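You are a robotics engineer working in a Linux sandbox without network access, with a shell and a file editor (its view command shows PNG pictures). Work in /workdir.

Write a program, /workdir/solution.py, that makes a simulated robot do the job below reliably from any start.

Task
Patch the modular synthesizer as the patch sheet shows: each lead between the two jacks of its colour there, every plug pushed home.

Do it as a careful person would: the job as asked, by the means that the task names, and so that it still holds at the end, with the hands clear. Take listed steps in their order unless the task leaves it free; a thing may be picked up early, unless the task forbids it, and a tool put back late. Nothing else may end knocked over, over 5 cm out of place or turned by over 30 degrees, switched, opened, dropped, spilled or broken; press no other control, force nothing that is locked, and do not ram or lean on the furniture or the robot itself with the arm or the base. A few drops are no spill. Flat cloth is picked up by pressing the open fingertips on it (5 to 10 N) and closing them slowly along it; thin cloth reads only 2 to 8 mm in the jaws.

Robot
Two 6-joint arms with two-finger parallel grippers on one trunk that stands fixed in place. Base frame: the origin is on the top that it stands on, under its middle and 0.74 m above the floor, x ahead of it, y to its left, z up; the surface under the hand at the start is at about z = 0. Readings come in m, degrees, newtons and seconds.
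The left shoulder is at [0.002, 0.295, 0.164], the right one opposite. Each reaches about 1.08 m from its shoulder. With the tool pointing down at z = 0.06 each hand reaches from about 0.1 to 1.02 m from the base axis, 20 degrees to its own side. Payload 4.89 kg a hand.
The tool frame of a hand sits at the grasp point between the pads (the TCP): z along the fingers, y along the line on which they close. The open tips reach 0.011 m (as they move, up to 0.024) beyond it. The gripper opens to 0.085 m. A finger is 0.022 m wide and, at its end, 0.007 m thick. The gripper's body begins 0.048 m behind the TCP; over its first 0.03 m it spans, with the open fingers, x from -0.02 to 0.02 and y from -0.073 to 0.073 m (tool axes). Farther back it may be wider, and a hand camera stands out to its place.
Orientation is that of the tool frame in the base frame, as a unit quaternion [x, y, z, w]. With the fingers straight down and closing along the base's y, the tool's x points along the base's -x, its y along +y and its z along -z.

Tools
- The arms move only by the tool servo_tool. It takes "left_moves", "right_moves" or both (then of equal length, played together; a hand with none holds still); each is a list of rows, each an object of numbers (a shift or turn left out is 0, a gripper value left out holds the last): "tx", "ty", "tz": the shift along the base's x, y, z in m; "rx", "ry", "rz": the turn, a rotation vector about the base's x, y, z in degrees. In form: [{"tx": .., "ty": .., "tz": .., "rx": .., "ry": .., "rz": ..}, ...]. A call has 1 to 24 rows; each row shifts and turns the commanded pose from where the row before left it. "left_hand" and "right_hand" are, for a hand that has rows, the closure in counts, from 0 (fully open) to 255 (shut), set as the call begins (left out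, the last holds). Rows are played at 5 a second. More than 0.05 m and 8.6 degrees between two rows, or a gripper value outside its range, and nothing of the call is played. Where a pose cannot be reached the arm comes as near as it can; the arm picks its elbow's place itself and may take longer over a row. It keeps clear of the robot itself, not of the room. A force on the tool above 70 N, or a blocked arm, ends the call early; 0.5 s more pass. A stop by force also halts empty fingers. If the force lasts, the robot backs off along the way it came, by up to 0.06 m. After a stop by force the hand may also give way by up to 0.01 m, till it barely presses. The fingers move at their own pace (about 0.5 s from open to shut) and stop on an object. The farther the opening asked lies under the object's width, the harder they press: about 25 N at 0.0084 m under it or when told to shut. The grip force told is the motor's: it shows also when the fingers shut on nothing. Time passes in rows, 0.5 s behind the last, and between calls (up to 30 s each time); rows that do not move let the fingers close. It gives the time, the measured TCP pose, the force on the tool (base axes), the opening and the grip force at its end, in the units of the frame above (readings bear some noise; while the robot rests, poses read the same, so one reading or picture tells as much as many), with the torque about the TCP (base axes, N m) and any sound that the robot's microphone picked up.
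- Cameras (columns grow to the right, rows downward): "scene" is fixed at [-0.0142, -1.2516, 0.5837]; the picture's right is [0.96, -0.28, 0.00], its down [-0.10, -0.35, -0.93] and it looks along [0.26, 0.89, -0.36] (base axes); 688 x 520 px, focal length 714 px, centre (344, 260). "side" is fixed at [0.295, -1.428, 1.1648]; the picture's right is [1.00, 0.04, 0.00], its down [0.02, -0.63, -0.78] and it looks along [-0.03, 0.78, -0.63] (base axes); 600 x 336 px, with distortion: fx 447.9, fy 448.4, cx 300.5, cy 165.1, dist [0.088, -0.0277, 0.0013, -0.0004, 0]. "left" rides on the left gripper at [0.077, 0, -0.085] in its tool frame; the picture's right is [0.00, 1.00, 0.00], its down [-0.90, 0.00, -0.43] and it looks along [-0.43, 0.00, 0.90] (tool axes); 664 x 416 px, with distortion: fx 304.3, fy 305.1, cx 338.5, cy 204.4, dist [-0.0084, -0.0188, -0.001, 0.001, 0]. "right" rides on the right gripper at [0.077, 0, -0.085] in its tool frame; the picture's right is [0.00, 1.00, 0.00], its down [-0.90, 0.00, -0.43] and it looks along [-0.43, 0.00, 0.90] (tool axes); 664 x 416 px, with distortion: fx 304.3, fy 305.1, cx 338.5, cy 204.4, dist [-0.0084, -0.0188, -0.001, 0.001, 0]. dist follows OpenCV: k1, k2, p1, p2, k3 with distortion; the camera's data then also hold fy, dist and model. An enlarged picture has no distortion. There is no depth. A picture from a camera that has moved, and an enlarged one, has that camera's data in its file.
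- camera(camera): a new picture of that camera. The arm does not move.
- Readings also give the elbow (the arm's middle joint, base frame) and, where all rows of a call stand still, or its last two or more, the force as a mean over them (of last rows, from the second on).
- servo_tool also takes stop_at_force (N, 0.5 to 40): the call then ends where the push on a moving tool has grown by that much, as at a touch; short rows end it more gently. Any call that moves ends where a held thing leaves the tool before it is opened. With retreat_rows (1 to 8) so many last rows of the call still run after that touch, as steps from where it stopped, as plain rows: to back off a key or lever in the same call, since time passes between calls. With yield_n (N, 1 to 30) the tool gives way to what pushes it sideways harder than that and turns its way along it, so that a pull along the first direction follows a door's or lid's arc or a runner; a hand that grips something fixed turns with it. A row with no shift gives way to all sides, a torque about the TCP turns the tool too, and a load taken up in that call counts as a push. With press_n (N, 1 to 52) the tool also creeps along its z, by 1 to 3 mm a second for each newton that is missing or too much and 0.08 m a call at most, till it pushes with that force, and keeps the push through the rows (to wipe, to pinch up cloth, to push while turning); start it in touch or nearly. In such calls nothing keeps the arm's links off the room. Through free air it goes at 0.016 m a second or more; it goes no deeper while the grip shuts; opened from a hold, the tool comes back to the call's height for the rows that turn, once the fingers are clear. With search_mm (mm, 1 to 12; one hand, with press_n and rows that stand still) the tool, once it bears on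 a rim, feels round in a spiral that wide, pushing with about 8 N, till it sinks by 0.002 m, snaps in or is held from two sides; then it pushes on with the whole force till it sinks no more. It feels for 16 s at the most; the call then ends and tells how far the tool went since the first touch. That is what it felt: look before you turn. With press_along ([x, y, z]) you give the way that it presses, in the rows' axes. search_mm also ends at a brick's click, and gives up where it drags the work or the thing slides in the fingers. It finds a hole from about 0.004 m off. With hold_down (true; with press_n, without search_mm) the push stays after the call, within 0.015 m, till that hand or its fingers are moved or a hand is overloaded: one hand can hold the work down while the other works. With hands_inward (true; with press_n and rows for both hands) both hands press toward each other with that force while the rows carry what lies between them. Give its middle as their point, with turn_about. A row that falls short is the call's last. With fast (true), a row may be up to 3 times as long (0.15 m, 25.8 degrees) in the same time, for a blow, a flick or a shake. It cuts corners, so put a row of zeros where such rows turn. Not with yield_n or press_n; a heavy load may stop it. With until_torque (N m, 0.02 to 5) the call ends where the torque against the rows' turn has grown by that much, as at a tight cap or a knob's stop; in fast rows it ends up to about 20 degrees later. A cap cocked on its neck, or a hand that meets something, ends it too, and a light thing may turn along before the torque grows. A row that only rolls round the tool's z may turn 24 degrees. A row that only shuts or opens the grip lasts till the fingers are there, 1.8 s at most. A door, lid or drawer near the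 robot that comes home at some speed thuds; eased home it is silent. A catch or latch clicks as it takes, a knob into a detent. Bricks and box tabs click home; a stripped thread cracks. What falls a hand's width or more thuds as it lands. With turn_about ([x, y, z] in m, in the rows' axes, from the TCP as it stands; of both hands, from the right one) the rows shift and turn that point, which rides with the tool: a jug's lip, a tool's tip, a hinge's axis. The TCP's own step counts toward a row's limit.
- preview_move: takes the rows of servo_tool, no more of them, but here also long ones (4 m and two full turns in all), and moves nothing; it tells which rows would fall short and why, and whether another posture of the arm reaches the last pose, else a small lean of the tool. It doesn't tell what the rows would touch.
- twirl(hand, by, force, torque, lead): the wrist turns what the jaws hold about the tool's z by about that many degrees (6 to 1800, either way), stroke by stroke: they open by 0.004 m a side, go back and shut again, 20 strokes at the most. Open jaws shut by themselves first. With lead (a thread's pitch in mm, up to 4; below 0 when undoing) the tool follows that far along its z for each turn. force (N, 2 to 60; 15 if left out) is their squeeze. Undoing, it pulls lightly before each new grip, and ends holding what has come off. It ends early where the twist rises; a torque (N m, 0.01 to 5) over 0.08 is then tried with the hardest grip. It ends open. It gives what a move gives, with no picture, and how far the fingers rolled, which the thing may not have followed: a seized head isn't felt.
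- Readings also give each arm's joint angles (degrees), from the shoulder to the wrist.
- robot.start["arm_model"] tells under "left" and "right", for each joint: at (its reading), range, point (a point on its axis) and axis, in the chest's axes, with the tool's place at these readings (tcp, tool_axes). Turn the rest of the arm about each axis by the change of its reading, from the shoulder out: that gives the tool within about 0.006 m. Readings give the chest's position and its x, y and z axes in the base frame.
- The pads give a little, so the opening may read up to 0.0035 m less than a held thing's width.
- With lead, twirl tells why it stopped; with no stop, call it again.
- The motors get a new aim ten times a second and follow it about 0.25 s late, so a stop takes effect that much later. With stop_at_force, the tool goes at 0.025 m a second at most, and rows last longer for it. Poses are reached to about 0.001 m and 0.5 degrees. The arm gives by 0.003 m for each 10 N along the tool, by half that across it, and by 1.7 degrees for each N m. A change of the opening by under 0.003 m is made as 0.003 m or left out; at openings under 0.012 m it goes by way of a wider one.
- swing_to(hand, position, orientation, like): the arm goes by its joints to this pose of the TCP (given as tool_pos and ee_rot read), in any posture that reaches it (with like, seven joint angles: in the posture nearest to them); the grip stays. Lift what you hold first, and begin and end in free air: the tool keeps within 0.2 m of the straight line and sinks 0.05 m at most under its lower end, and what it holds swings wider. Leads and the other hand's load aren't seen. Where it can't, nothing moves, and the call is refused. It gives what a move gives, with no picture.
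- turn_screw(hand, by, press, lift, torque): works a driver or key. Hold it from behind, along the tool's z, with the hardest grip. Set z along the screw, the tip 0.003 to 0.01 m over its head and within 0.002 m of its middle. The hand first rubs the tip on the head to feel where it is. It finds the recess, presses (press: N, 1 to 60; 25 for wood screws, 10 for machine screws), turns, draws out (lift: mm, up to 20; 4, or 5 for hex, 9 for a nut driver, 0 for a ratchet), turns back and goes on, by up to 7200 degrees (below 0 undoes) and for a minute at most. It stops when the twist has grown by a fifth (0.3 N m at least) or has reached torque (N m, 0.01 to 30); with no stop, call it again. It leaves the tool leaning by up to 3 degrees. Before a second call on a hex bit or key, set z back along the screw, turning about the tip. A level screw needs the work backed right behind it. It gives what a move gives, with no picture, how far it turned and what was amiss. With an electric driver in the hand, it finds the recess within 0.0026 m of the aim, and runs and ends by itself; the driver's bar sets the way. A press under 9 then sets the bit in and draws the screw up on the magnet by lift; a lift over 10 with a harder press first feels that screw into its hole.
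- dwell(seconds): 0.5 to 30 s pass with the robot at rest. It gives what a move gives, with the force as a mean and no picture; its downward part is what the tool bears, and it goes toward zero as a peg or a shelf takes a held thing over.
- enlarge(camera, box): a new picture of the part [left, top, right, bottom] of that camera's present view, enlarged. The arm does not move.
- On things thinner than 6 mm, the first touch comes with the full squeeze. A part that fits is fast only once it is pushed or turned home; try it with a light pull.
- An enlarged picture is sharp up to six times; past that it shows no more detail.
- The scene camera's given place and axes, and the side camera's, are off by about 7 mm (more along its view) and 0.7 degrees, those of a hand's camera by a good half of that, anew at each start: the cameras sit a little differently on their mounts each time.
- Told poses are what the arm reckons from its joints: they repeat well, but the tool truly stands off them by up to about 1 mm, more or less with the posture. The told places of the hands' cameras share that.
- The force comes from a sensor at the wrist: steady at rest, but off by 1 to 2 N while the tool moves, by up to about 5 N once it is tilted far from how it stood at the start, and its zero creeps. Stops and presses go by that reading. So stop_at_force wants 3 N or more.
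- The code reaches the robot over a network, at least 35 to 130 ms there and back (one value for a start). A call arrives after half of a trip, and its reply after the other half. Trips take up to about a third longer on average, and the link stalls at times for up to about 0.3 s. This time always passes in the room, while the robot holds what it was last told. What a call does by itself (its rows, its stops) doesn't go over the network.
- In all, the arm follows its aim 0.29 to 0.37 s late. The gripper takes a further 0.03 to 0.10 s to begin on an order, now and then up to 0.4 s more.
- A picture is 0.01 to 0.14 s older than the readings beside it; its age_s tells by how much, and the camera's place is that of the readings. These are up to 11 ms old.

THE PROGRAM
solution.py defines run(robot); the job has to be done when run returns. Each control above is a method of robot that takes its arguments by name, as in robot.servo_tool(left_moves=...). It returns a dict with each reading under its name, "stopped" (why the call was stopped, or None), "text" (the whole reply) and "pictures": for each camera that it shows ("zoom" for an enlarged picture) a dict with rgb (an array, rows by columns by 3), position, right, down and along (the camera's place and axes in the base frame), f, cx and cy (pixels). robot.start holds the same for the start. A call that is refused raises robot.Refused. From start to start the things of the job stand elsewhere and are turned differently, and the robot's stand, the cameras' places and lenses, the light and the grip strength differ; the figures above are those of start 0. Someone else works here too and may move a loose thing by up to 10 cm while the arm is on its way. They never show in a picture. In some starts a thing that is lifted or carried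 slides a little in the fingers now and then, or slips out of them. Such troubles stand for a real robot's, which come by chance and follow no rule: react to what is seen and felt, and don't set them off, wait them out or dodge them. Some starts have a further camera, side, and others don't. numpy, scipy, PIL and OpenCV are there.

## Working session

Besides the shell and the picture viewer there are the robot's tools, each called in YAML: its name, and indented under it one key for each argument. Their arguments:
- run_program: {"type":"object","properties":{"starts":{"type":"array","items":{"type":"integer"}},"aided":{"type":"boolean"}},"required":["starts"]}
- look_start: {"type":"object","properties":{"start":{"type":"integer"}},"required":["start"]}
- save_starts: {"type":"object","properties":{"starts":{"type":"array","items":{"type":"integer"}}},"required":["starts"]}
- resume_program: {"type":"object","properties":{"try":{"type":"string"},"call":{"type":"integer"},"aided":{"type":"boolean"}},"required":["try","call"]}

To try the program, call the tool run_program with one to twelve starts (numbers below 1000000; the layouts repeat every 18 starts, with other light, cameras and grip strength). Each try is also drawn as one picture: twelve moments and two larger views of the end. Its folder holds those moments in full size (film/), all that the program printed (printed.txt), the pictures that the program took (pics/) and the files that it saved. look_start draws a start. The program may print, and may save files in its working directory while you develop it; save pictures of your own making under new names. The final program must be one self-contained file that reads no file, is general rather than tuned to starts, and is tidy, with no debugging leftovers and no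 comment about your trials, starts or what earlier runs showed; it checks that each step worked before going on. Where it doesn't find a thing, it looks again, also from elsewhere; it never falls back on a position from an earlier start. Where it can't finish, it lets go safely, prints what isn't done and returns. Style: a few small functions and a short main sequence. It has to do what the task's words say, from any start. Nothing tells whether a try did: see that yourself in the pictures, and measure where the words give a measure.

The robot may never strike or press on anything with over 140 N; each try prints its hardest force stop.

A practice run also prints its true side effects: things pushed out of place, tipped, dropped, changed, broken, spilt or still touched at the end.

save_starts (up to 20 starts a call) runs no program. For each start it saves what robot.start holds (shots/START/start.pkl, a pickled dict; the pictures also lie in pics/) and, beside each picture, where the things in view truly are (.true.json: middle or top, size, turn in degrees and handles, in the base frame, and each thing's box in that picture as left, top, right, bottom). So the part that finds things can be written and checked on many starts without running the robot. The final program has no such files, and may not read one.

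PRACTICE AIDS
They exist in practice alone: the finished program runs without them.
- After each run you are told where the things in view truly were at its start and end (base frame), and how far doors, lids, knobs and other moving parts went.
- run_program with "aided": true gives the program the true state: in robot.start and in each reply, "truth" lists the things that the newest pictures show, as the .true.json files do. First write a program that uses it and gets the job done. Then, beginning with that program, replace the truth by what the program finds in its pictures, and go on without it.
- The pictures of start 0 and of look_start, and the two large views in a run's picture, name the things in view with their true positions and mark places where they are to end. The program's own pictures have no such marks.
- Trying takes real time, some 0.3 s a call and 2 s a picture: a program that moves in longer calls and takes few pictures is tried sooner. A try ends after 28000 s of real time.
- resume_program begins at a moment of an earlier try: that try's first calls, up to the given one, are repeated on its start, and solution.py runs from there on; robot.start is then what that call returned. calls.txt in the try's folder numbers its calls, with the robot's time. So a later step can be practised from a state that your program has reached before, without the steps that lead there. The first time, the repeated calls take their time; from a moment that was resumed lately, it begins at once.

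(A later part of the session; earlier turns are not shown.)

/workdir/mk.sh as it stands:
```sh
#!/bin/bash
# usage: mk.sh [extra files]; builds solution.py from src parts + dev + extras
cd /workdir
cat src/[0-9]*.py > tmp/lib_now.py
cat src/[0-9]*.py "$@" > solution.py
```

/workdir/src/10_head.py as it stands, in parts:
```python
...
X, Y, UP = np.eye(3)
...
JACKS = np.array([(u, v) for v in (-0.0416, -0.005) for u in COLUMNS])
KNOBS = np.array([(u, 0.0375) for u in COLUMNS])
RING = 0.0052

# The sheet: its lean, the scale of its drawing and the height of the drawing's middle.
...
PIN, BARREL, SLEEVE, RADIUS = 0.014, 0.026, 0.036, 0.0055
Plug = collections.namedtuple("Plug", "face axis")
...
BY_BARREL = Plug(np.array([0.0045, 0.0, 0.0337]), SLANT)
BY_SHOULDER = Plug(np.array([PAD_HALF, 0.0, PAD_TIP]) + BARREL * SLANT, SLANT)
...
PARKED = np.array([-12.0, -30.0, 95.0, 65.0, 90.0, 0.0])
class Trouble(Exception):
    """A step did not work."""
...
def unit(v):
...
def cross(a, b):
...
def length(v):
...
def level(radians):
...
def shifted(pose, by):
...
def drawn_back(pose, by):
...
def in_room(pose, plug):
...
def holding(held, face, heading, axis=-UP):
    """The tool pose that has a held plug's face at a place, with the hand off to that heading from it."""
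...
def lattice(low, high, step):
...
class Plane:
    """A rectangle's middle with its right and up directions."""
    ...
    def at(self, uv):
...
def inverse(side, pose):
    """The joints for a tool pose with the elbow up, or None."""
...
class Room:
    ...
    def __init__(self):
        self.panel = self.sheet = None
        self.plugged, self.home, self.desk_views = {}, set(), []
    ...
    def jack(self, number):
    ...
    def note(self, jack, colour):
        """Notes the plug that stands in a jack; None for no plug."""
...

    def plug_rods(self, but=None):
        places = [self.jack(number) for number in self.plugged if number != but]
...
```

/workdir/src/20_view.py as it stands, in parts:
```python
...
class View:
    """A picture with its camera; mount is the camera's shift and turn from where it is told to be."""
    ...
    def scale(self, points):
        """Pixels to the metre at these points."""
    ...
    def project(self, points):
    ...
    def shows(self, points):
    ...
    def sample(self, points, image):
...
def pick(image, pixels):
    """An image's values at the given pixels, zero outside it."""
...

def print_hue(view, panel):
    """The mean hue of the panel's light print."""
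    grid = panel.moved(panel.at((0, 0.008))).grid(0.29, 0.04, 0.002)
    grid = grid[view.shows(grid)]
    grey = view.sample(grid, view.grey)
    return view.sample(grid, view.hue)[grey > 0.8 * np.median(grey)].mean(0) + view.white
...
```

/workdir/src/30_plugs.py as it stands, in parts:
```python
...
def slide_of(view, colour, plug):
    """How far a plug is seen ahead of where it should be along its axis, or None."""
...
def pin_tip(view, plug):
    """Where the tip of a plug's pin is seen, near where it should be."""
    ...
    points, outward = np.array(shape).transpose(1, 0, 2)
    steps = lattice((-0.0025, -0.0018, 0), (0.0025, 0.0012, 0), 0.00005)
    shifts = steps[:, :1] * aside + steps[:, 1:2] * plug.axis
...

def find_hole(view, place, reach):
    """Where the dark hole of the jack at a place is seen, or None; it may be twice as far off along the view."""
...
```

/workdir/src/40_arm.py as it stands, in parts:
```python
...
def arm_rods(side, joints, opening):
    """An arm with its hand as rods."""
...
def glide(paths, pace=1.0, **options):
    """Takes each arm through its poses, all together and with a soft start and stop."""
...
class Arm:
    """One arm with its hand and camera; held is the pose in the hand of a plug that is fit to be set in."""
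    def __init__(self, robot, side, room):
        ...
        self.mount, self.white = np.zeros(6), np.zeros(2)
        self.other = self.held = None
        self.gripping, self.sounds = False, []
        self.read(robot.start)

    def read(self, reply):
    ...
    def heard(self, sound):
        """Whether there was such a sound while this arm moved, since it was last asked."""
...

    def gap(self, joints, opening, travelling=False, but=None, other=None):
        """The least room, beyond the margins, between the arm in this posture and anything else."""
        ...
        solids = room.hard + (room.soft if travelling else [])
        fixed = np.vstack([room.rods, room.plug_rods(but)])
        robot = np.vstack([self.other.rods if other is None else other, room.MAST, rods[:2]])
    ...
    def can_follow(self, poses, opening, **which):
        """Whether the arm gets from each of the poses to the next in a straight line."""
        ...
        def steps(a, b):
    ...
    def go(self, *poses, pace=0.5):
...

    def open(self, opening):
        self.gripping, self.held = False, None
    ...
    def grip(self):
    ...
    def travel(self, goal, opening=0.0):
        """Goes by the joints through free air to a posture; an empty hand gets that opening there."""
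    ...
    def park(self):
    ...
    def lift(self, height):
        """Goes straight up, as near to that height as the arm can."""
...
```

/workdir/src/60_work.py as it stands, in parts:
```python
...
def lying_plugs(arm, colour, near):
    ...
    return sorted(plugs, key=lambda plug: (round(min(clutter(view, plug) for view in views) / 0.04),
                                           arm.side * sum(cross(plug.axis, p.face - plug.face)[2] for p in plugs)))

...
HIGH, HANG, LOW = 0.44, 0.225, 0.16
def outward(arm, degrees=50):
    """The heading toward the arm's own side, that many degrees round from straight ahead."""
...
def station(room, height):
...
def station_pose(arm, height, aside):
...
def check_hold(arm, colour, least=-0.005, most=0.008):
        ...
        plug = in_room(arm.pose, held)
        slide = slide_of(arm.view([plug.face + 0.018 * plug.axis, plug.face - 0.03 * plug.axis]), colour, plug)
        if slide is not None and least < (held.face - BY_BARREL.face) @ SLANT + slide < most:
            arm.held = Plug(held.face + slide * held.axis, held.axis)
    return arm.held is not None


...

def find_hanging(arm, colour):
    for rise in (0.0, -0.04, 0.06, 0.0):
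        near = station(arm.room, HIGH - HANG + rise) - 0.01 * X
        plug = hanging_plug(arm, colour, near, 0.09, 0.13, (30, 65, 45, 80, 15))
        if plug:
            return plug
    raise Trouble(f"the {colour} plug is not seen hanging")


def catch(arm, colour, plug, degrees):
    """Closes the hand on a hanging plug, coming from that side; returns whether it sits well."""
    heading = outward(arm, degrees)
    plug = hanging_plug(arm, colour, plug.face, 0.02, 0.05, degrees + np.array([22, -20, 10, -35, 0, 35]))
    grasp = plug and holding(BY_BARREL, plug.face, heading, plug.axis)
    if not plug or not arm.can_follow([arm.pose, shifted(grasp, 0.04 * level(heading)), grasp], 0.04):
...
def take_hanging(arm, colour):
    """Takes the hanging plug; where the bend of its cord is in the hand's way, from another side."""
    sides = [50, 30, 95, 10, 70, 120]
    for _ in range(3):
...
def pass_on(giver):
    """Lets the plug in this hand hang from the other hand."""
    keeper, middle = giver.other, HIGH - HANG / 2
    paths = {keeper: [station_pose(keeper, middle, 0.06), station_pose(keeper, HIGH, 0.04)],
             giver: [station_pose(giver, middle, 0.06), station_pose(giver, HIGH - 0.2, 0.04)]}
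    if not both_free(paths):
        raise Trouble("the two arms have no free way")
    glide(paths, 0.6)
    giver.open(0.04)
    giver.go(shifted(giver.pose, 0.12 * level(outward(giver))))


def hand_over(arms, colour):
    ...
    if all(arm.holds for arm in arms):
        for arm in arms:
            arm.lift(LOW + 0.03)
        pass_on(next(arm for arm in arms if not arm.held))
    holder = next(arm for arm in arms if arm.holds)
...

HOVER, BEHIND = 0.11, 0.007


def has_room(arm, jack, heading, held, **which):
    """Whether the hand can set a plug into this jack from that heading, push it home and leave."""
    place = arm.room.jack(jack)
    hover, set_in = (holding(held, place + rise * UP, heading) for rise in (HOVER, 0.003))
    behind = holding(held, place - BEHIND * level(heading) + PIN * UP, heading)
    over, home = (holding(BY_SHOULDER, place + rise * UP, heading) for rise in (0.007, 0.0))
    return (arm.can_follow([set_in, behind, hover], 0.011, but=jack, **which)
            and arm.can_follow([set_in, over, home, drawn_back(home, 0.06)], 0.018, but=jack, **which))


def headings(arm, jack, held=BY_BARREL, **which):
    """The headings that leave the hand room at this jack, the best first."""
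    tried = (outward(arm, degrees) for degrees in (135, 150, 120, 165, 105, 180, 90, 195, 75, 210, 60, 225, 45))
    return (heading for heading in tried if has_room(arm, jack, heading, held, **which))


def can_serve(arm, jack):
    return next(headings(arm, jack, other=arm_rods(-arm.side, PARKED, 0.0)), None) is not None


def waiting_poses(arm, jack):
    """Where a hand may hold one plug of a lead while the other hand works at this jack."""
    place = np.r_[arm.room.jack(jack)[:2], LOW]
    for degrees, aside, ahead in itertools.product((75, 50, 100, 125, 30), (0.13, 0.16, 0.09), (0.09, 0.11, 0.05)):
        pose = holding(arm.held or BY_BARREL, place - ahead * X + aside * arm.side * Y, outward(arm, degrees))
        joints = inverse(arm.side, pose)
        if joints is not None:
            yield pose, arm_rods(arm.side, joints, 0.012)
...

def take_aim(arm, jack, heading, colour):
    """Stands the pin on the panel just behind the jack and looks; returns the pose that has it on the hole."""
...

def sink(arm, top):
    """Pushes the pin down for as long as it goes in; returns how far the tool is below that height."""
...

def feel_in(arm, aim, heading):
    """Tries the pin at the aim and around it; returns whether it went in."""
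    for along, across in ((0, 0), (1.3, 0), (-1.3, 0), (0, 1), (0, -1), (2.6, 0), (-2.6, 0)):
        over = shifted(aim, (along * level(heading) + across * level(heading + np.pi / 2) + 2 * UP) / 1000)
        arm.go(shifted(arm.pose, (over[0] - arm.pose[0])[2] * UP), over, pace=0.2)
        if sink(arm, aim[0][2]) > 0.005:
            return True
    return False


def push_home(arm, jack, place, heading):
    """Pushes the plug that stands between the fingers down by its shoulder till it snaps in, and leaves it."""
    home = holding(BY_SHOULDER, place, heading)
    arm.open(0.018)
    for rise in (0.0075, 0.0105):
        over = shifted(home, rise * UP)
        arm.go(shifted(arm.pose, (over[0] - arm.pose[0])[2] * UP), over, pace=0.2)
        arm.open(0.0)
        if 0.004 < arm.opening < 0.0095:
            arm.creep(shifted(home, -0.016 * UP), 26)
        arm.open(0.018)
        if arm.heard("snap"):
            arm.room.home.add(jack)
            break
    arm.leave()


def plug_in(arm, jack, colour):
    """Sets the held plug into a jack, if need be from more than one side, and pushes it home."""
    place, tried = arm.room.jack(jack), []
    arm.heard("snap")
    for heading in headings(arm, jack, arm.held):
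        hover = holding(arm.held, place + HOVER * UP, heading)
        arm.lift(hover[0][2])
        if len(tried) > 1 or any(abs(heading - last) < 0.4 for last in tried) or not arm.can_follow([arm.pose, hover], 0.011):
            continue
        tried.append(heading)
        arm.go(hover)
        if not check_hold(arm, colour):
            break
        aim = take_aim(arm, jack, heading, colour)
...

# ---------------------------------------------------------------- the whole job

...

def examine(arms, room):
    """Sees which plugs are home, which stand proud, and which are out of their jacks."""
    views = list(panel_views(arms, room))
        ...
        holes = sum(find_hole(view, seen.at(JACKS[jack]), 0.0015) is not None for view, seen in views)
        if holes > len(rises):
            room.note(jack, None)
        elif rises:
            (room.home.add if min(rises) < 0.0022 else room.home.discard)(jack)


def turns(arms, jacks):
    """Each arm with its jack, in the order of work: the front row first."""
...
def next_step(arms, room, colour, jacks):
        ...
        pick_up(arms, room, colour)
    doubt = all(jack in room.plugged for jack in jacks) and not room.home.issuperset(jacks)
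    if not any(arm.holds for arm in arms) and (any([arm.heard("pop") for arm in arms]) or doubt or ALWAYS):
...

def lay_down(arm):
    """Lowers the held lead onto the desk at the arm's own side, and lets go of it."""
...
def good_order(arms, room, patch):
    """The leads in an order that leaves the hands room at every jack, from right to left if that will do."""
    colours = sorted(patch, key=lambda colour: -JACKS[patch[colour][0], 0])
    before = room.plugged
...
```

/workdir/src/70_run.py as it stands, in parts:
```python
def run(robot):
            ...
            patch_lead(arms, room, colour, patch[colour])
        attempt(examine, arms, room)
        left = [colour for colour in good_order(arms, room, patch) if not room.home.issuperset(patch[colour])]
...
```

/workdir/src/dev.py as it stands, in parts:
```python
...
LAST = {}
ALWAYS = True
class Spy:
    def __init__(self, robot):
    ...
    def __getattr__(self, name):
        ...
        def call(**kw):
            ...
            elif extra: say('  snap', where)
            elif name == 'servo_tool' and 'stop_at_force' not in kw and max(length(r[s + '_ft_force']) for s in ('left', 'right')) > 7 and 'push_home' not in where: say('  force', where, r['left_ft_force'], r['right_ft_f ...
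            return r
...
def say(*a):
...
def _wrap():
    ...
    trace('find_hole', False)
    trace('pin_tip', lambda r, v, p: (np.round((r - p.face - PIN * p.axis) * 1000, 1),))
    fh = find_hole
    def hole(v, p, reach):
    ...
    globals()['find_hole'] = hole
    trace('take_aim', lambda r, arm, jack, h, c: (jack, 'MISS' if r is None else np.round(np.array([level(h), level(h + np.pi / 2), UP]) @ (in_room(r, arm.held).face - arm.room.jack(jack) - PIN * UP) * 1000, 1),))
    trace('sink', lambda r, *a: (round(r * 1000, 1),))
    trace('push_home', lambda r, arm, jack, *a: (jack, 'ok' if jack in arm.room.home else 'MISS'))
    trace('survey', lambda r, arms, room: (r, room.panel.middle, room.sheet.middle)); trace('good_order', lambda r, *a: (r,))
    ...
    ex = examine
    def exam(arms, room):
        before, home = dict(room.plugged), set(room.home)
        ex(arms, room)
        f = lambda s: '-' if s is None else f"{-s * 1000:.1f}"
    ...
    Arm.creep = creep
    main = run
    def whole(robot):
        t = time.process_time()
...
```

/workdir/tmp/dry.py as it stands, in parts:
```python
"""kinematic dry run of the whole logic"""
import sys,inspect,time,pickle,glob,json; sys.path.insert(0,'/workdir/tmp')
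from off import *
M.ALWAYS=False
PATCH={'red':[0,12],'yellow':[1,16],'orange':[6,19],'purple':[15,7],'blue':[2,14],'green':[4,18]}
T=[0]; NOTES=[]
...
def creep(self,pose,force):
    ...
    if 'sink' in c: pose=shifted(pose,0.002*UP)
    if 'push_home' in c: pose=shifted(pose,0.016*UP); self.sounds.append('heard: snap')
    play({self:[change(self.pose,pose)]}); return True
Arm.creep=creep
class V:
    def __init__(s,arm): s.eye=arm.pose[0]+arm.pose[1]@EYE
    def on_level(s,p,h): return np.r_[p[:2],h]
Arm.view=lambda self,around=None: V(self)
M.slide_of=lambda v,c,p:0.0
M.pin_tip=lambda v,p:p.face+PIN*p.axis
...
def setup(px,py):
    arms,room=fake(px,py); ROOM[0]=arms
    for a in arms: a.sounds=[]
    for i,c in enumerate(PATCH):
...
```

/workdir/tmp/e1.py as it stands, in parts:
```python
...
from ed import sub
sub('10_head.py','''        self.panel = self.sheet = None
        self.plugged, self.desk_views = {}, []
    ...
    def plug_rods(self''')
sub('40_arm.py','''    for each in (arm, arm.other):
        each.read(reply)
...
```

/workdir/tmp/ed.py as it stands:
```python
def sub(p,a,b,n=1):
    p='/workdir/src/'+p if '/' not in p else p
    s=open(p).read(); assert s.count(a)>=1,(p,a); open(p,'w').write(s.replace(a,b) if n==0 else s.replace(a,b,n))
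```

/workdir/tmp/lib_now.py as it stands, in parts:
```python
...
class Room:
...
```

```bash
cd /workdir && rm -rf src_bak4 && cp -r src src_bak4 && cat tmp/ed.py && cat > tmp/p1.py <<'E'
import sys; sys.path.insert(0,'/workdir/tmp')
from ed import sub
def between(f,a,b,new):
    p='/workdir/src/'+f; s=open(p).read(); i=s.index(a); j=s.index(b,i) if b else len(s); open(p,'w').write(s[:i]+new+s[j:])

sub('10_head.py','self.panel = self.sheet = None','self.panel = self.sheet = self.lettering = None')
between('10_head.py','    def plug_rods','\0' and None,'''    def plug_rods(self, but=None, cords=False):
        """The standing plugs as rods, with the upright starts of their cords if wanted."""
        parts = [(BARREL - 0.002, 0.007), (SLEEVE, 0.0045)] + [(0.055, 0.004)] * cords
        places = [self.jack(number) for number in self.plugged if number != but]
        return np.array([[*p, *(p + high * UP), radius] for p in places for high, radius in parts]).reshape(-1, 7)
''')
sub('40_arm.py','travelling=False, but=None, other=None):','travelling=False, other=None, **plugs):')
sub('40_arm.py','room.plug_rods(but)','room.plug_rods(**plugs)')
sub('20_view.py','''[:2]



def print_hue''','''[:2]


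def markings(grey, valid, uv):
    """Fine light and dark marks in a square-on picture, and the part of it that counts as the panel's face."""
    valid = np.float32(valid & np.all(np.abs(uv + (0, 0.018)) < (0.149, 0.044), axis=-1))
    valid = cv2.erode(cv2.morphologyEx(valid, cv2.MORPH_CLOSE, np.ones((5, 5))), np.ones((9, 9)))
    fine, coarse = (cv2.GaussianBlur(np.log(grey + 8) * valid, (0, 0), blur)
                    / (cv2.GaussianBlur(valid, (0, 0), blur) + 1e-4) for blur in (1.5, 7))
    return np.tanh((fine - coarse) / 0.15) * valid, valid


def read_lettering(view, rings):
    """The marks on the empty panel, laid out by its jacks."""
    uv = Plane(np.zeros(3), X, Y).grid(0.36, 0.18, FINE)[..., :2]
    pixels = cv2.perspectiveTransform(uv, cv2.findHomography(JACKS[rings[0]], rings[1])[0])
    return markings(pick(view.grey, pixels), True, uv)[0]


def find_jack(view, room, jack):
    """Where a jack is seen, by the lettering around it that neither leads nor the held pin hide; or None."""
    uv = Plane(np.r_[JACKS[jack], 0], X, Y).grid(0.06, 0.06, FINE)[..., :2]
    grid, place = room.panel.at(uv), room.jack(jack)
    toward = unit((view.eye - place) * (1, 1, 0))
    along, across = (grid - place) @ toward, (grid - place) @ cross(toward, UP)
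    clear = (along > -0.028) & ((along > -0.004) | (np.abs(across) > 0.003))
    dull = np.linalg.norm(view.sample(grid, view.hue), axis=2) < 0.42
    seen, valid = markings(view.sample(grid, view.grey), view.shows(grid) & clear & dull, uv)
    known = cv2.getRectSubPix(room.lettering, (421, 421), JACKS[jack] / FINE + (900, 450))
    power = np.maximum(cv2.matchTemplate(known ** 2, valid, cv2.TM_CCORR) * (seen ** 2).sum(), 1e4)
    _, score, _, best = cv2.minMaxLoc(cv2.matchTemplate(known, seen, cv2.TM_CCORR) / np.sqrt(power))
    return room.panel.at(JACKS[jack] + (60 - np.array(best)) * FINE) if score > 0.38 else None


def print_hue''')
sub('10_head.py','RING = 0.0052\n','RING, FINE = 0.0052, 0.0002\n')
sub('50_survey.py','''    for arm in arms:
        arm.mount = mounts[arm.side]
''','''    room.lettering = read_lettering(*max(sightings, key=lambda sighting: len(sighting[2][0]))[1:])
    for arm in arms:
        arm.mount = mounts[arm.side]
''')
between('30_plugs.py','    steps = lattice((-0.0025','def find_hole','''    steps = lattice((-0.002, -0.0007, 0), (0.002, 0.0002, 0), 0.00005)
    shifts = steps[:, :1] * aside + steps[:, 1:2] * plug.axis
    smooth = cv2.GaussianBlur(view.rgb.astype(np.float32), (0, 0), 1.0)
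    inside, outside = (view.sample(points + shifts[:, None] + by * outward, smooth) for by in (-0.00012, 0.00012))
    bare = np.linalg.norm(view.sample(points + shifts[:, None] - 0.0005 * outward, view.hue), axis=2) < 0.6
    score = (np.sqrt(np.linalg.norm(inside - outside, axis=2)) * bare).mean(1)
    return tip + shifts[(score - np.square((steps + (0, 0.00025, 0)) / (0.003, 0.0008, 1)).sum(1)).argmax()]


''')
sub('40_arm.py','''        self.other = self.held = None
        self.gripping, self.sounds = False, []
''','''        self.other = self.held = self.tip = None
        self.gripping, self.sounds, self.strain = False, [], np.zeros(3)
''')
sub('40_arm.py','''    def open(self, opening):''','''    def bear(self, shift):
        """Aims that much farther against what is in the way; the arm's own give turns this into force."""
        aim, count = self.pose[0] + self.strain + shift, int(length(shift) / 0.0015) + 1
        stopped = play({self: [np.r_[shift / count, 0, 0, 0]] * count + [np.zeros(6)]})
        self.strain = np.zeros(3) if stopped else aim - self.pose[0]

    def ease(self):
        self.bear(-self.strain)
        self.strain = np.zeros(3)

    def open(self, opening):''')
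sub('60_work.py','''                                           arm.side * sum(''','''                                           -arm.side * sum(''')
sub('60_work.py','''        slide = slide_of(arm.view([plug.face + 0.018 * plug.axis, plug.face - 0.03 * plug.axis]), colour, plug)
''','''        view = arm.view([plug.face + 0.022 * plug.axis, plug.face - 0.026 * plug.axis])
        slide = slide_of(view, colour, plug)
''')
sub('60_work.py','''            arm.held = Plug(held.face + slide * held.axis, held.axis)
''','''            arm.held = Plug(held.face + slide * held.axis, held.axis)
            arm.tip = (pin_tip(view, in_room(arm.pose, arm.held)) - arm.pose[0]) @ arm.pose[1]
''')
between('60_work.py','def find_hanging','def catch','''def find_hanging(arm, colour):
    """The plug that hangs from the other hand, raised to a good height if it hangs low."""
    for rise in (0.0, -0.04, 0.06, 0.0):
        near = station(arm.room, HIGH - HANG + rise) - 0.01 * X
        plug = hanging_plug(arm, colour, near, 0.09, 0.13, (30, 65, 45, 80, 15))
        if plug:
            before = arm.other.pose[0]
            if plug.face[2] < HIGH - HANG - 0.04:
                arm.other.lift(before[2] + HIGH - HANG - 0.02 - plug.face[2])
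            return Plug(plug.face + arm.other.pose[0] - before, plug.axis)
    raise Trouble(f"the {colour} plug is not seen hanging")


''')
sub('60_work.py','sides = [50, 30, 95, 10, 70, 120]','sides = [95, 70, 50, 30, 120, 10] if arm.other.held else [50, 30, 95, 10, 70, 120]')
between('60_work.py','    keeper, middle = giver.other','    giver.open(0.04)','''    keeper, middle = giver.other, HIGH - HANG / 2
    direct = {keeper: [station_pose(keeper, middle, 0.06), station_pose(keeper, HIGH, 0.04)],
              giver: [station_pose(giver, middle, 0.06), station_pose(giver, HIGH - 0.2, 0.04)]}
    detours = ({arm: [station_pose(arm, LOW + high, aside), *poses] for arm, poses in direct.items()}
               for high, aside in itertools.product((0.04, 0.08), (0.07, 0.1)))
    paths = next(filter(both_free, itertools.chain([direct], detours)), None)
    if paths is None:
        raise Trouble("the two arms have no free way")
    glide(paths, 0.6)
''')
between('60_work.py','HOVER, BEHIND','def waiting_poses','''HOVER, BEHIND = 0.11, 0.007

# Work goes from left to right, so the hands come from the front and from the right, where no leads are yet.
HEADINGS = {1: (180, 195, 165, 210, 150, 135, 120, 225, 105, 90, 75, 60, 45, 30, 15),
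            -1: (105, 120, 90, 135, 75, 150, 60, 165, 180, 195, 45, 210, 30, 15, 225)}


def has_room(arm, jack, heading, held, **which):
    """Whether the hand can set a plug into this jack from that heading, push it home and leave."""
    place = arm.room.jack(jack)
    hover, set_in = (holding(held, place + rise * UP, heading) for rise in (HOVER, 0.001))
    behind = holding(held, place - BEHIND * level(heading) + PIN * UP, heading)
    over, home = (holding(BY_SHOULDER, place + rise * UP, heading) for rise in (0.007, 0.0))
    return (arm.can_follow([behind, set_in, behind, hover], 0.011, but=jack, **which)
            and arm.can_follow([over, set_in, drawn_back(set_in, 0.05)], 0.018, but=jack, **which)
            and arm.can_follow([over, home, drawn_back(home, 0.05)], 0.018, but=jack, **which))


def headings(arm, jack, held=BY_BARREL, cords=(True, False), **which):
    """The headings that leave the hand room at this jack; first those that keep it off the cords, too."""
    for clear, degrees in itertools.product(cords, HEADINGS[arm.side]):
        if has_room(arm, jack, outward(arm, degrees), held, cords=clear, **which):
            yield outward(arm, degrees)


def can_serve(arm, jack):
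    return next(headings(arm, jack, cords=[True], other=arm_rods(-arm.side, PARKED, 0.0)), None) is not None


''')
between('60_work.py','def take_aim','def sink','''def take_aim(arm, jack, heading):
    """Stands the pin on the panel just behind the jack and looks; returns the pose that has it on the hole."""
    place = arm.room.jack(jack)
    behind = holding(arm.held, place - BEHIND * level(heading) + PIN * UP, heading)
    arm.go(shifted(behind, 0.005 * UP), pace=0.3)
    if not arm.creep(shifted(behind, -0.006 * UP), 4):
        return None
    arm.bear(-UP * np.clip(arm.pose[0][2] - behind[0][2] + 0.0025, 0.0015, 0.005))
    view, pose = arm.view([place + 0.016 * level(heading), place + 0.02 * UP]), arm.pose
    arm.ease()
    seen = find_jack(view, arm.room, jack)
    if seen is None or pose[0][2] > behind[0][2] + 0.0015:
        return None
    return shifted(pose, seen - view.on_level(pose[0] + pose[1] @ arm.tip, place[2]))


''')
between('60_work.py','def feel_in','# ---------------------------------------------------------------- the whole job','''def feel_in(arm, aim, heading):
    """Tries the pin at the aim and around it; returns whether it went in."""
    for along, across in ((0, 0), (1.5, 0), (-1.5, 0), (0, 1.2), (0, -1.2), (3, 0), (-3, 0), (4.5, 0)):
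        over = shifted(aim, (along * level(heading) + across * level(heading + np.pi / 2) + 2 * UP) / 1000)
        arm.go(shifted(arm.pose, (over[0] - arm.pose[0])[2] * UP), over, pace=0.2)
        if sink(arm, aim[0][2]) > 0.005:
            return True
    return False


def push_shoulder(arm, home, heading, proud):
    """Shuts the fingers over a plug's shoulder and pushes, rocking a tilted pin free; returns whether it is home.

    A plug that is not known to be proud also counts as home when its shoulder is felt low enough.
    """
    arm.open(0.0)
    if not 0.004 < arm.opening < 0.0095:
        return False
    arm.bear(home[0] - 0.004 * UP - arm.pose[0])
    done = arm.heard("snap") or not proud and arm.pose[0][2] < home[0][2] + 0.002
    for along, across in ((2, 0), (2, 0), (-4, 0), (-2, 0), (-2, 0), (4, 1.5), (0, -3)):
        if not done:
            arm.bear((along * level(heading) + across * level(heading + np.pi / 2)) / 1000)
            done = arm.heard("snap")
    arm.ease()
    return done


def push_home(arm, jack, aim, heading):
    """Pushes a plug that is set in down by its barrel, and by its shoulder if it slips; then leaves it."""
    arm.bear((aim[0] - arm.pose[0])[2] * UP - (PIN + 0.006) * UP)
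    arm.ease()
    home = holding(BY_SHOULDER, in_room(arm.pose, arm.held).face * (1, 1, 0) + arm.room.jack(jack) * UP, heading)
    arm.open(0.018)
    done = arm.heard("snap")
    if not done:
        over = shifted(home, 0.009 * UP)
        arm.go(shifted(arm.pose, (over[0] - arm.pose[0])[2] * UP), over, pace=0.2)
        done = push_shoulder(arm, home, heading, True)
    if done:
        arm.room.home.add(jack)
    arm.leave()


def plug_in(arm, jack, colour):
    """Sets the held plug into a jack, if need be from more than one side, and pushes it home."""
    place, tried = arm.room.jack(jack), []
    arm.heard("snap")
    for _ in range(3):
        arm.lift(holding(arm.held, place + HOVER * UP, 0.0)[0][2])
        free = [heading for heading in headings(arm, jack, arm.held)
                if arm.can_follow([arm.pose, holding(arm.held, place + HOVER * UP, heading)], 0.011)]
        if not free:
            break
        heading = min(free[:4], key=lambda heading: sum(abs(heading - last) < 0.4 for last in tried))
        tried.append(heading)
        arm.go(holding(arm.held, place + HOVER * UP, heading))
        if not check_hold(arm, colour):
            break
        aim = take_aim(arm, jack, heading)
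        if aim and feel_in(arm, aim, heading):
            arm.room.note(jack, colour)
            return push_home(arm, jack, aim, heading)
    arm.held = None
    raise Trouble(f"the {colour} plug did not go into jack {jack}")


def reach_plug(arms, jack, held, rise):
    """Sets the open fingers of a free hand about a plug that stands so proud; returns the arm and its heading."""
    place = arms[0].room.jack(jack)
    free = sorted((arm for arm in arms if not arm.holds), key=lambda arm: -arm.side * place[1])
    for clear, arm in itertools.product((True, False), free):
        other = arm.other
        other.lift(LOW + 0.03)
        waits = waiting_poses(other, jack) if other.holds else [(None, arm_rods(other.side, PARKED, 0.0))]
        for wait, rods in waits:
            if wait and not other.can_follow([other.pose, wait], 0.012):
                continue
            for heading in headings(arm, jack, cords=[clear], other=rods):
                grasp = holding(held, place + rise * UP, heading)
                poses = [shifted(drawn_back(grasp, 0.05), 0.1 * UP), drawn_back(grasp, 0.05), grasp]
                if arm.can_follow(poses, 0.018, but=jack, other=rods):
                    other.go(wait) if wait else other.park()
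                    arm.travel(inverse(arm.side, poses[0]), 0.018)
                    arm.go(poses[1], pace=0.3)
                    arm.creep(grasp, 8)
                    return arm, heading
    raise Trouble(f"no hand has room at the plug in jack {jack}")


def unplug(arms, room, jack):
    """Pulls a plug out again, to begin anew with its lead."""
    arm, _ = reach_plug(arms, jack, BY_BARREL, 0.003)
    colour = room.plugged[jack]
    arm.grip()
    if not 0.009 < arm.opening < 0.013:
        arm.open(0.018)
        raise Trouble(f"the plug in jack {jack} was not caught")
    arm.creep(shifted(arm.pose, 0.02 * UP), 25)
    if not arm.holds:
        raise Trouble(f"the plug in jack {jack} did not come out")
    arm.heard("pop")
    room.note(jack, None)
    arm.held = BY_BARREL
    check_hold(arm, colour)


def push_again(arms, room, jack):
    arm, heading = reach_plug(arms, jack, BY_SHOULDER, 0.009)
    arm.heard("snap")
    if not push_shoulder(arm, holding(BY_SHOULDER, room.jack(jack), heading), heading, False):
        raise Trouble(f"the plug in jack {jack} does not go home")
    room.home.add(jack)
    arm.leave()


''')
between('60_work.py','        if holes > len(rises):','def turns','''        if holes > len(rises):
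            room.note(jack, None)
        elif len(rises) >= witnesses and min(rises) > 0.0025:
            room.home.discard(jack)


''')
sub('60_work.py','''def examine(arms, room):
    """Sees which plugs are home, which stand proud, and which are out of their jacks."""''','''def examine(arms, room, witnesses):
    """Notes the plugs that are out of their jacks, and those that so many pictures show proud and none home."""''')
between('60_work.py','    doubt = all(','def lay_down','''    if not any(arm.holds for arm in arms) and (any([arm.heard("pop") for arm in arms]) or ALWAYS):
        examine(arms, room, 1 if not ALWAYS else 9)


''')
sub('60_work.py','from right to left if that will do','from left to right if that will do')
sub('60_work.py','key=lambda colour: -JACKS[patch[colour][0], 0])','key=lambda colour: JACKS[patch[colour][1], 0])')
sub('70_run.py','attempt(examine, arms, room)','attempt(examine, arms, room, 2)')
# dev
sub('dev.py','''    def exam(arms, room):
        before, home = dict(room.plugged), set(room.home)
        ex(arms, room)''','''    def exam(arms, room, *a):
        before, home = dict(room.plugged), set(room.home)
        ex(arms, room, *a)''')
sub('dev.py',"    trace('take_aim', lambda r, arm, jack, h, c: (jack,","    trace('find_jack', lambda r, v, room, j: ('MISS' if r is None else np.round((r - room.jack(j)) * 1000, 1),))\n    trace('take_aim', lambda r, arm, jack, h: (jack, round(np.degrees(h) * arm.side),")
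sub('dev.py',"    trace('pin_tip', lambda r, v, p: (np.round((r - p.face - PIN * p.axis) * 1000, 1),))\n","")
sub('dev.py',"    trace('push_home', lambda r, arm, jack, *a: (jack, 'ok' if jack in arm.room.home else 'MISS'))","""    def heights(room):
        robot, found = LAST['robot'], {}
        v = View(robot.start['pictures']['scene'], np.zeros(6), np.zeros(2)); c = room.panel.at((0.0, -0.02)) + 0.02 * UP
        px = v.project(c); r = 0.075 * v.scale(c)
        robot.enlarge(camera='scene', box=[int(x) for x in (px[0] - r * 1.3, px[1] - r, px[0] + r * 1.3, px[1] + r)])
        for t in LAST.get('truth') or []:
            if t['name'].endswith(' plug'):
                d = np.linalg.norm(room.panel.at(JACKS)[:, :2] - t['centre'][:2], axis=1)
                if d.min() < 0.01 and t['centre'][2] < 0.08: found[int(d.argmin())] = round(t['centre'][2] * 1000)
        return 'z', {j: z for j, z in found.items() if z != 59}, 'unseen', [int(j) for j in room.plugged if j not in found]
    trace('push_home', lambda r, arm, jack, *a: (jack, 'ok' if jack in arm.room.home else 'MISS', *heights(arm.room)))
    trace('push_shoulder', lambda r, *a: ('ok' if r else 'MISS',))
    be = Arm.bear
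    def bear(self, shift):
        be(self, shift); who = inspect.stack(0)[1].function
        if who != 'ease':
            h = unit(-self.pose[1][:, 2] * (1, 1, 0)); B = np.array([h, cross(UP, h), UP])
            say(' bear', who, np.round(B @ shift * 1000, 1), 'strain', np.round(B @ self.strain * 1000, 1), 'F', np.round(B @ self.force, 1), 'w', self.opening)
    Arm.bear = bear""")
sub('dev.py',"and 'push_home' not in where:","and 'bear' not in where:")
E
python tmp/p1.py && ./mk.sh && python -c "import sys; sys.path.insert(0,'tmp'); import lib_now" && sed -n 1,200p tmp/off.py | head -40; tail -15 tmp/dry.py
```

```text
def sub(p,a,b,n=1):
    p='/workdir/src/'+p if '/' not in p else p
    s=open(p).read(); assert s.count(a)>=1,(p,a); open(p,'w').write(s.replace(a,b) if n==0 else s.replace(a,b,n))
import sys; sys.path[:0]=['/workdir/tmp','/workdir/x']
from lib_now import *
import lib_now as M
np.set_printoptions(precision=4, suppress=True, linewidth=220)
def fake(px=0.368,py=-0.1,sheet=(0.2,0.05,0)):
    room=Room(); room.panel=panel_plane((px,py,0.049),0); room.sheet=sheet_plane((px+sheet[0],py+sheet[1],0.1635),sheet[2]); room.build()
    arms=[]
    for side in (1,-1):
        a=Arm.__new__(Arm); a.side=side; a.room=room; a.name='left' if side>0 else 'right'; a.held=None; a.gripping=False; a.opening=0.0; arms.append(a); put(a,PARKED)
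    arms[0].other,arms[1].other=arms[::-1]
    return arms,room
def put(a,j,opening=0.0):
    a.joints=np.array(j,float); a.pose=forward(a.side,a.joints)[0]; a.opening=opening; a.rods=arm_rods(a.side,a.joints,round(opening,2))
def parts(self,joints,opening,travelling=False):
    room = self.room
    (place, axes), rods = forward(self.side, joints)
    tips = place + finger_points(opening) @ axes.T
    hand = hand_balls(opening)
    hand = np.column_stack([place + hand[:, :3] @ axes.T, hand[:, 3]])
    links = link_balls(rods[3:]) + (0, 0, 0, 0.012)
    balls = np.vstack([hand, links])
    solids = room.hard + (room.soft if travelling else [])
    fixed = np.vstack([room.rods, room.plug_rods()])
    robot = np.vstack([self.other.rods, room.MAST, rods[:2]])
    g=rod_gaps(balls[:, :3], robot)-balls[:,3:]
    return dict(tipsolid=solid_gap(tips, 0, solids), ballsolid=solid_gap(balls[:, :3], balls[:, 3], solids + room.clutter),
               tipfixed=rod_gaps(tips, fixed).min(), tiprobot=rod_gaps(tips[::7], robot).min() - 0.02,
               handfixed=(rod_gaps(hand[:, :3], fixed).min(1) - hand[:, 3]).min(),
               ballrobot=g.min() - 0.015,
               handself=(rod_gaps(hand[:, :3], rods[2:5]).min(1) - hand[:, 3]).min() - 0.01,
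               linkself=(rod_gaps(links[:, :3], rods[2:3]).min(1) - links[:, 3]).reshape(7, -1)[:, 3:].min())
def worst(a,j,o,t=False):
    if j is None: return None
    p=parts(a,j,o,t); k=min(p,key=p.get); return k,round(float(p[k]),4)
M.push_home=push
if __name__=='__main__':
  for px in (0.268,0.318,0.368):
    for py in (-0.1,-0.05,0.05):
        t=time.time(); T[0]=0; NOTES.clear()
        arms,room=setup(px,py)
        order=good_order(arms,room,PATCH); print(px,py,order,round(time.time()-t))
        for c in order: patch_lead(arms,room,c,PATCH[c])
        print('  ',*NOTES); print('   home',len(room.home),'views',len(list(panel_views(arms,room))),'T',round(T[0]),'cpu',round(time.time()-t))
        bad=[]
        for j in list(room.plugged):
            for a in arms: put(a,PARKED)
            try: reach_plug(arms,j)
            except Trouble as e: bad.append((j,str(e)[:22]))
        print('   unreachable',bad,flush=True)
```

```bash
cd /workdir && cat >> tmp/ed.py <<'E'

def between(f,a,b,new):
    p='/workdir/src/'+f; s=open(p).read(); i=s.index(a); j=s.index(b,i) if b else len(s); open(p,'w').write(s[:i]+new+s[j:])
E
python - <<'E'
import sys; sys.path.insert(0,'/workdir/tmp')
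from ed import *
sub('60_work.py','''    home = holding(BY_SHOULDER, in_room(arm.pose, arm.held).face * (1, 1, 0) + arm.room.jack(jack) * UP, heading)
    arm.open(0.018)
    done = arm.heard("snap")
    if not done:
''','''    arm.open(0.018)
    done = arm.heard("snap")
    if not done:
        place, aside = arm.room.jack(jack), level(heading + np.pi / 2)
        home = holding(BY_SHOULDER, place + aside * ((arm.pose[0] - place) @ aside), heading)
''')
between('60_work.py','    if not any(arm.holds for arm in arms) and (any(','def lay_down','''    if not any(arm.holds for arm in arms) and any([arm.heard("pop") for arm in arms]):
        examine(arms, room, 1)


''')
sub('dev.py','ALWAYS = True\n','')
sub('dev.py',"    main = run\n","""    pl = patch_lead
    def lead(arms, room, *a):
        pl(arms, room, *a); attempt(examine, arms, room, 9)
    globals()['patch_lead'] = lead
    main = run
""")
p='/workdir/tmp/dry.py'
sub(p,"M.ALWAYS=False\n","")
sub(p,"    if 'push_home' in c: pose=shifted(pose,0.016*UP); self.sounds.append('heard: snap')\n","")
sub(p,"Arm.creep=creep\n","""Arm.creep=creep
def bear(self,shift):
    if caller()[0]=='push_home': play({self:[np.r_[0,0,-0.005,0,0,0]]}); self.sounds.append('heard: snap')
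Arm.bear=bear
M.find_jack=lambda v,room,j:room.jack(j)
""")
sub(p,"a.sounds=[]","a.sounds=[]; a.strain=np.zeros(3)")
sub(p,"try: reach_plug(arms,j)","try: reach_plug(arms,j,BY_SHOULDER,0.009); [put(a,PARKED) for a in arms]; reach_plug(arms,j,BY_BARREL,0.003)")
E
./mk.sh && timeout 570 python tmp/dry.py
```

```text
0.268 -0.1 ['red', 'blue', 'yellow', 'purple', 'green', 'orange'] 13
Trouble: the hands have no room at jack 1.
Trouble: the hands have no room at jack 1.
Trouble: the hands have no room at jack 1.
Trouble: the hands have no room at jack 1.
Trouble: the purple plug did not go into jack 15.
Trouble: the two arms have no free way.
Trouble: the two arms have no free way.
Trouble: the two arms have no free way.
   0@75 0.03^0.30 12@105 0.09^0.35 2@90 0.00^0.35 14@90 0.09^0.35 7@60 0.09^0.35 4@150 0.09^0.35 18@75 0.09^0.35 6@135 0.09^0.35 19@75 0.09^0.35
   home 8 views 4 T 918 cpu 30
   unreachable []
0.268 -0.05 ['red', 'blue', 'yellow', 'purple', 'green', 'orange'] 14
Trouble: the hands have no room at jack 1.
Trouble: the hands have no room at jack 1.
Trouble: the hands have no room at jack 1.
Trouble: the hands have no room at jack 1.
   0@75 0.09^0.35 12@105 0.09^0.35 2@165 0.09^0.35 14@105 0.09^0.35 7@75 0.09^0.35 15@225 0.09^0.35 4@210 0.09^0.35 18@75 0.09^0.35 6@150 0.09^0.35 19@75 0.09^0.35
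   home 10 views 4 T 945 cpu 42
   unreachable [(0, 'the left arm finds no ')]
0.268 0.05 ['blue', 'purple', 'yellow', 'red', 'green', 'orange'] 8
   2@180 0.09^0.35 14@105 0.09^0.35 7@90 0.09^0.35 15@180 0.09^0.35 1@75 0.09^0.35 16@60 0.09^0.35 0@60 0.09^0.35 12@15 0.09^0.35 4@180 0.09^0.35 18@90 0.09^0.35 6@165 0.09^0.35 19@90 0.09^0.35
   home 12 views 4 T 977 cpu 24
   unreachable [(15, 'no hand has room at th'), (1, 'no hand has room at th')]
0.318 -0.1 ['red', 'blue', 'purple', 'yellow', 'green', 'orange'] 1
Trouble: the hands have no room at jack 1.
Trouble: the hands have no room at jack 1.
Trouble: the hands have no room at jack 1.
Trouble: the hands have no room at jack 1.
   0@105 0.03^0.35 12@105 0.09^0.35 2@180 0.09^0.35 14@105 0.09^0.35 7@90 0.09^0.35 15@225 0.09^0.35 4@180 0.09^0.35 18@90 0.09^0.35 6@180 0.09^0.35 19@90 0.09^0.35
   home 10 views 4 T 919 cpu 34
   unreachable [(0, 'the left arm finds no ')]
0.318 -0.05 ['red', 'blue', 'purple', 'yellow', 'green', 'orange'] 1
   0@180 0.06^0.35 12@105 0.09^0.35 2@180 0.09^0.35 14@105 0.09^0.35 7@90 0.09^0.35 15@225 0.09^0.35 1@180 0.09^0.35 16@60 0.09^0.35 4@180 0.09^0.35 18@90 0.09^0.35 6@180 0.09^0.35 19@90 0.09^0.35
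   home 12 views 4 T 983 cpu 17
   unreachable [(15, 'no hand has room at th')]
0.318 0.05 ['blue', 'purple', 'yellow', 'red', 'green', 'orange'] 8
   2@180 0.09^0.35 14@105 0.09^0.35 7@105 0.09^0.35 15@225 0.09^0.35 1@90 0.09^0.35 16@60 0.09^0.35 0@90 0.09^0.35 12@15 0.09^0.35 4@180 0.09^0.35 18@105 0.09^0.35 6@180 0.09^0.35 19@105 0.09^0.35
   home 12 views 4 T 970 cpu 24
   unreachable [(15, 'no hand has room at th')]
0.368 -0.1 ['red', 'blue', 'purple', 'yellow', 'green', 'orange'] 1
   0@180 0.09^0.35 12@105 0.09^0.35 2@180 0.09^0.35 14@105 0.09^0.35 7@90 0.09^0.35 15@225 0.09^0.35 1@180 0.09^0.35 16@60 0.09^0.35 4@180 0.09^0.35 18@105 0.09^0.35 6@180 0.09^0.35 19@105 0.09^0.35
   home 12 views 4 T 966 cpu 17
   unreachable [(15, 'no hand has room at th')]
0.368 -0.05 ['red', 'blue', 'purple', 'yellow', 'green', 'orange'] 1
   0@180 0.09^0.35 12@105 0.09^0.35 2@180 0.09^0.35 14@105 0.09^0.35 7@105 0.09^0.35 15@225 0.09^0.35 1@180 0.09^0.35 16@60 0.09^0.35 4@180 0.09^0.35 18@105 0.09^0.35 6@180 0.09^0.35 19@105 0.09^0.35
   home 12 views 4 T 965 cpu 17
   unreachable [(15, 'no hand has room at th')]
0.368 0.05 ['red', 'blue', 'purple', 'yellow', 'green', 'orange'] 1
   0@195 0.09^0.35 12@105 0.09^0.35 2@180 0.09^0.35 14@105 0.09^0.35 7@105 0.09^0.35 15@225 0.09^0.35 1@180 0.09^0.35 16@60 0.09^0.35 4@180 0.09^0.35 18@105 0.09^0.35 6@180 0.09^0.35 19@105 0.09^0.35
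   home 12 views 4 T 970 cpu 17
   unreachable [(15, 'no hand has room at th')]
```

```bash
cd /workdir && cat > tmp/t25.py <<'E'
import sys; sys.path.insert(0,'/workdir/tmp')
from off import *
def row(arm,jack,plugged,cords):
    arm.room.plugged={j:'x' for j in plugged}; arm.room.build()
    return ' '.join(('%3d'%d if has_room(arm,jack,outward(arm,d),BY_BARREL,cords=cords,other=arm_rods(-arm.side,PARKED,0.0)) else '  .') for d in range(0,271,15))
for px,py in ((0.368,-0.05),(0.268,-0.1),(0.268,0.05)):
    arms,room=fake(px,py); L,R=arms; print(px,py)
    for arm,jack,pl in ((L,0,[]),(L,1,[]),(L,2,[]),(L,1,[0,12]),(L,1,[0,12,2,14]),(L,15,[14,16,7]),(L,15,[14,7]),(R,16,[14,15,7]),(R,12,[0,1,2,14,16]),(R,14,[0,1,2,12,16]),(R,7,[14,16]),(L,6,[7,4,16,15,18])):
        print('  ',arm.name[0],'%2d'%jack,'%-18s'%pl,row(arm,jack,pl,True),'|',row(arm,jack,pl,False).count('.'))
E
python tmp/t25.py; python - <<'E'
import json,glob
for s in range(18):
    for f in glob.glob(f'/workdir/shots/{s}/pics/*scene*.true.json'):
        T=json.load(open(f)); T=T if isinstance(T,list) else T.get('things',T)
        print(s,[ (t['name'],t.get('centre') or t.get('top')) for t in T if 'synth' in t['name']],end='; ')
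E
```

```text
0.368 -0.05
   l  0 []                   0  15  30  45  60  75  90 105   .   . 150 165 180 195 210 225 240 255 270 | 2
   l  1 []                   0  15  30  45  60  75  90 105 120 135 150 165 180 195 210 225 240 255 270 | 0
   l  2 []                   0  15  30  45  60  75  90 105 120 135 150 165 180 195 210 225 240 255 270 | 0
   l  1 [0, 12]              .   .   .   .   .   .   .   .   .   .   .   . 180 195   . 225 240   .   . | 13
   l  1 [0, 12, 2, 14]       .   .   .   .   .   .   .   .   .   .   .   . 180   .   .   .   .   .   . | 18
   l 15 [14, 16, 7]          .   .   .   .   .   .   .   .   .   .   .   .   .   .   .   .   .   .   . | 18
   l 15 [14, 7]              .   .   .   .   .   .   .   .   .   .   .   .   .   .   . 225 240 255 270 | 12
   r 16 [14, 15, 7]          .  15   .  45  60   .   .   .   .   .   .   .   .   .   .   .   .   .   . | 12
   r 12 [0, 1, 2, 14, 16]    .  15   .   .   .   .   .   .   .   .   .   .   .   .   .   .   .   .   . | 12
   r 14 [0, 1, 2, 12, 16]    .  15   .   .   .   .  90   .   .   .   . 165   .   .   .   .   .   . 270 | 1
   r  7 [14, 16]             .   .   .  45  60  75  90 105   .   .   . 165 180 195 210 225 240   .   . | 6
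   l  6 [7, 4, 16, 15, 18]   .   .   .   .   .   .   .   .   .   .   . 165 180   .   .   .   .   .   . | 13
0.268 -0.1
   l  0 []                   0  15  30  45  60  75   .   .   .   .   . 165   .   . 210 225 240 255 270 | 7
   l  1 []                   0  15  30  45  60  75  90   .   .   . 150 165   .   . 210 225 240 255 270 | 5
   l  2 []                   0  15  30  45  60  75  90 105 120 135 150   .   .   . 210 225 240 255 270 | 3
   l  1 [0, 12]              .   .   .   .   .   .   .   .   .   .   .   .   .   .   . 225 240   .   . | 15
   l  1 [0, 12, 2, 14]       .   .   .   .   .   .   .   .   .   .   .   .   .   .   .   .   .   .   . | 19
   l 15 [14, 16, 7]          .   .   .   .   .   .   .   .   .   .   .   .   .   .   .   .   .   .   . | 19
   l 15 [14, 7]              .   .   .   .   .   .   .   .   .   .   .   .   .   .   .   .   . 255 270 | 17
   r 16 [14, 15, 7]          .  15   .  45  60   .   .   .   .   .   .   .   .   .   .   .   .   .   . | 14
   r 12 [0, 1, 2, 14, 16]    .  15   .   .   .   .   .   .   .   .   .   .   .   .   .   .   .   .   . | 12
   r 14 [0, 1, 2, 12, 16]    .  15   .   .   .   .  90   .   .   .   . 165   .   .   .   .   .   . 270 | 5
   r  7 [14, 16]             .   .   .  45  60   .   .   .   .   .   .   .   . 195 210 225 240   .   . | 11
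   l  6 [7, 4, 16, 15, 18]   .   .   .   .   .   .   .   .   .   .   .   .   .   .   .   .   .   .   . | 16
0.268 0.05
   l  0 []                   0  15  30  45  60   .   .   .   .   .   .   .   . 195 210 225 240 255 270 | 8
   l  1 []                   0  15  30  45  60  75   .   .   .   .   .   .   . 195 210 225 240 255 270 | 7
   l  2 []                   0  15  30  45  60  75   .   .   .   .   .   . 180 195 210 225 240 255 270 | 6
   l  1 [0, 12]              .   .   .   .   .   .   .   .   .   .   .   .   . 195   . 225 240   .   . | 14
   l  1 [0, 12, 2, 14]       .   .   .   .   .   .   .   .   .   .   .   .   .   .   .   .   .   .   . | 19
   l 15 [14, 16, 7]          .   .   .   .   .   .   .   .   .   .   .   .   .   .   .   .   .   .   . | 18
   l 15 [14, 7]              .   .   .   .   .   .   .   .   .   .   .   .   .   .   . 225 240 255 270 | 12
   r 16 [14, 15, 7]          .  15   .  45  60   .   .   .   .   .   .   .   .   .   .   .   .   .   . | 12
   r 12 [0, 1, 2, 14, 16]    .  15   .   .   .   .   .   .   .   .   .   .   .   .   .   .   .   .   . | 12
   r 14 [0, 1, 2, 12, 16]    .  15   .   .   .   .  90   .   .   .   . 165   .   .   .   .   .   . 270 | 1
   r  7 [14, 16]             .   .   .  45  60  75  90   .   . 135 150 165   .   . 210 225 240   .   . | 7
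   l  6 [7, 4, 16, 15, 18]   .   .   .   .   .   .   .   .   .   .   . 165   .   .   .   .   .   .   . | 14
0 []; 1 []; 2 []; 3 []; 4 []; 5 []; 6 []; 7 []; 8 []; 9 []; 10 []; 11 []; 12 []; 13 []; 14 []; 15 []; 16 []; 17 []; 
```

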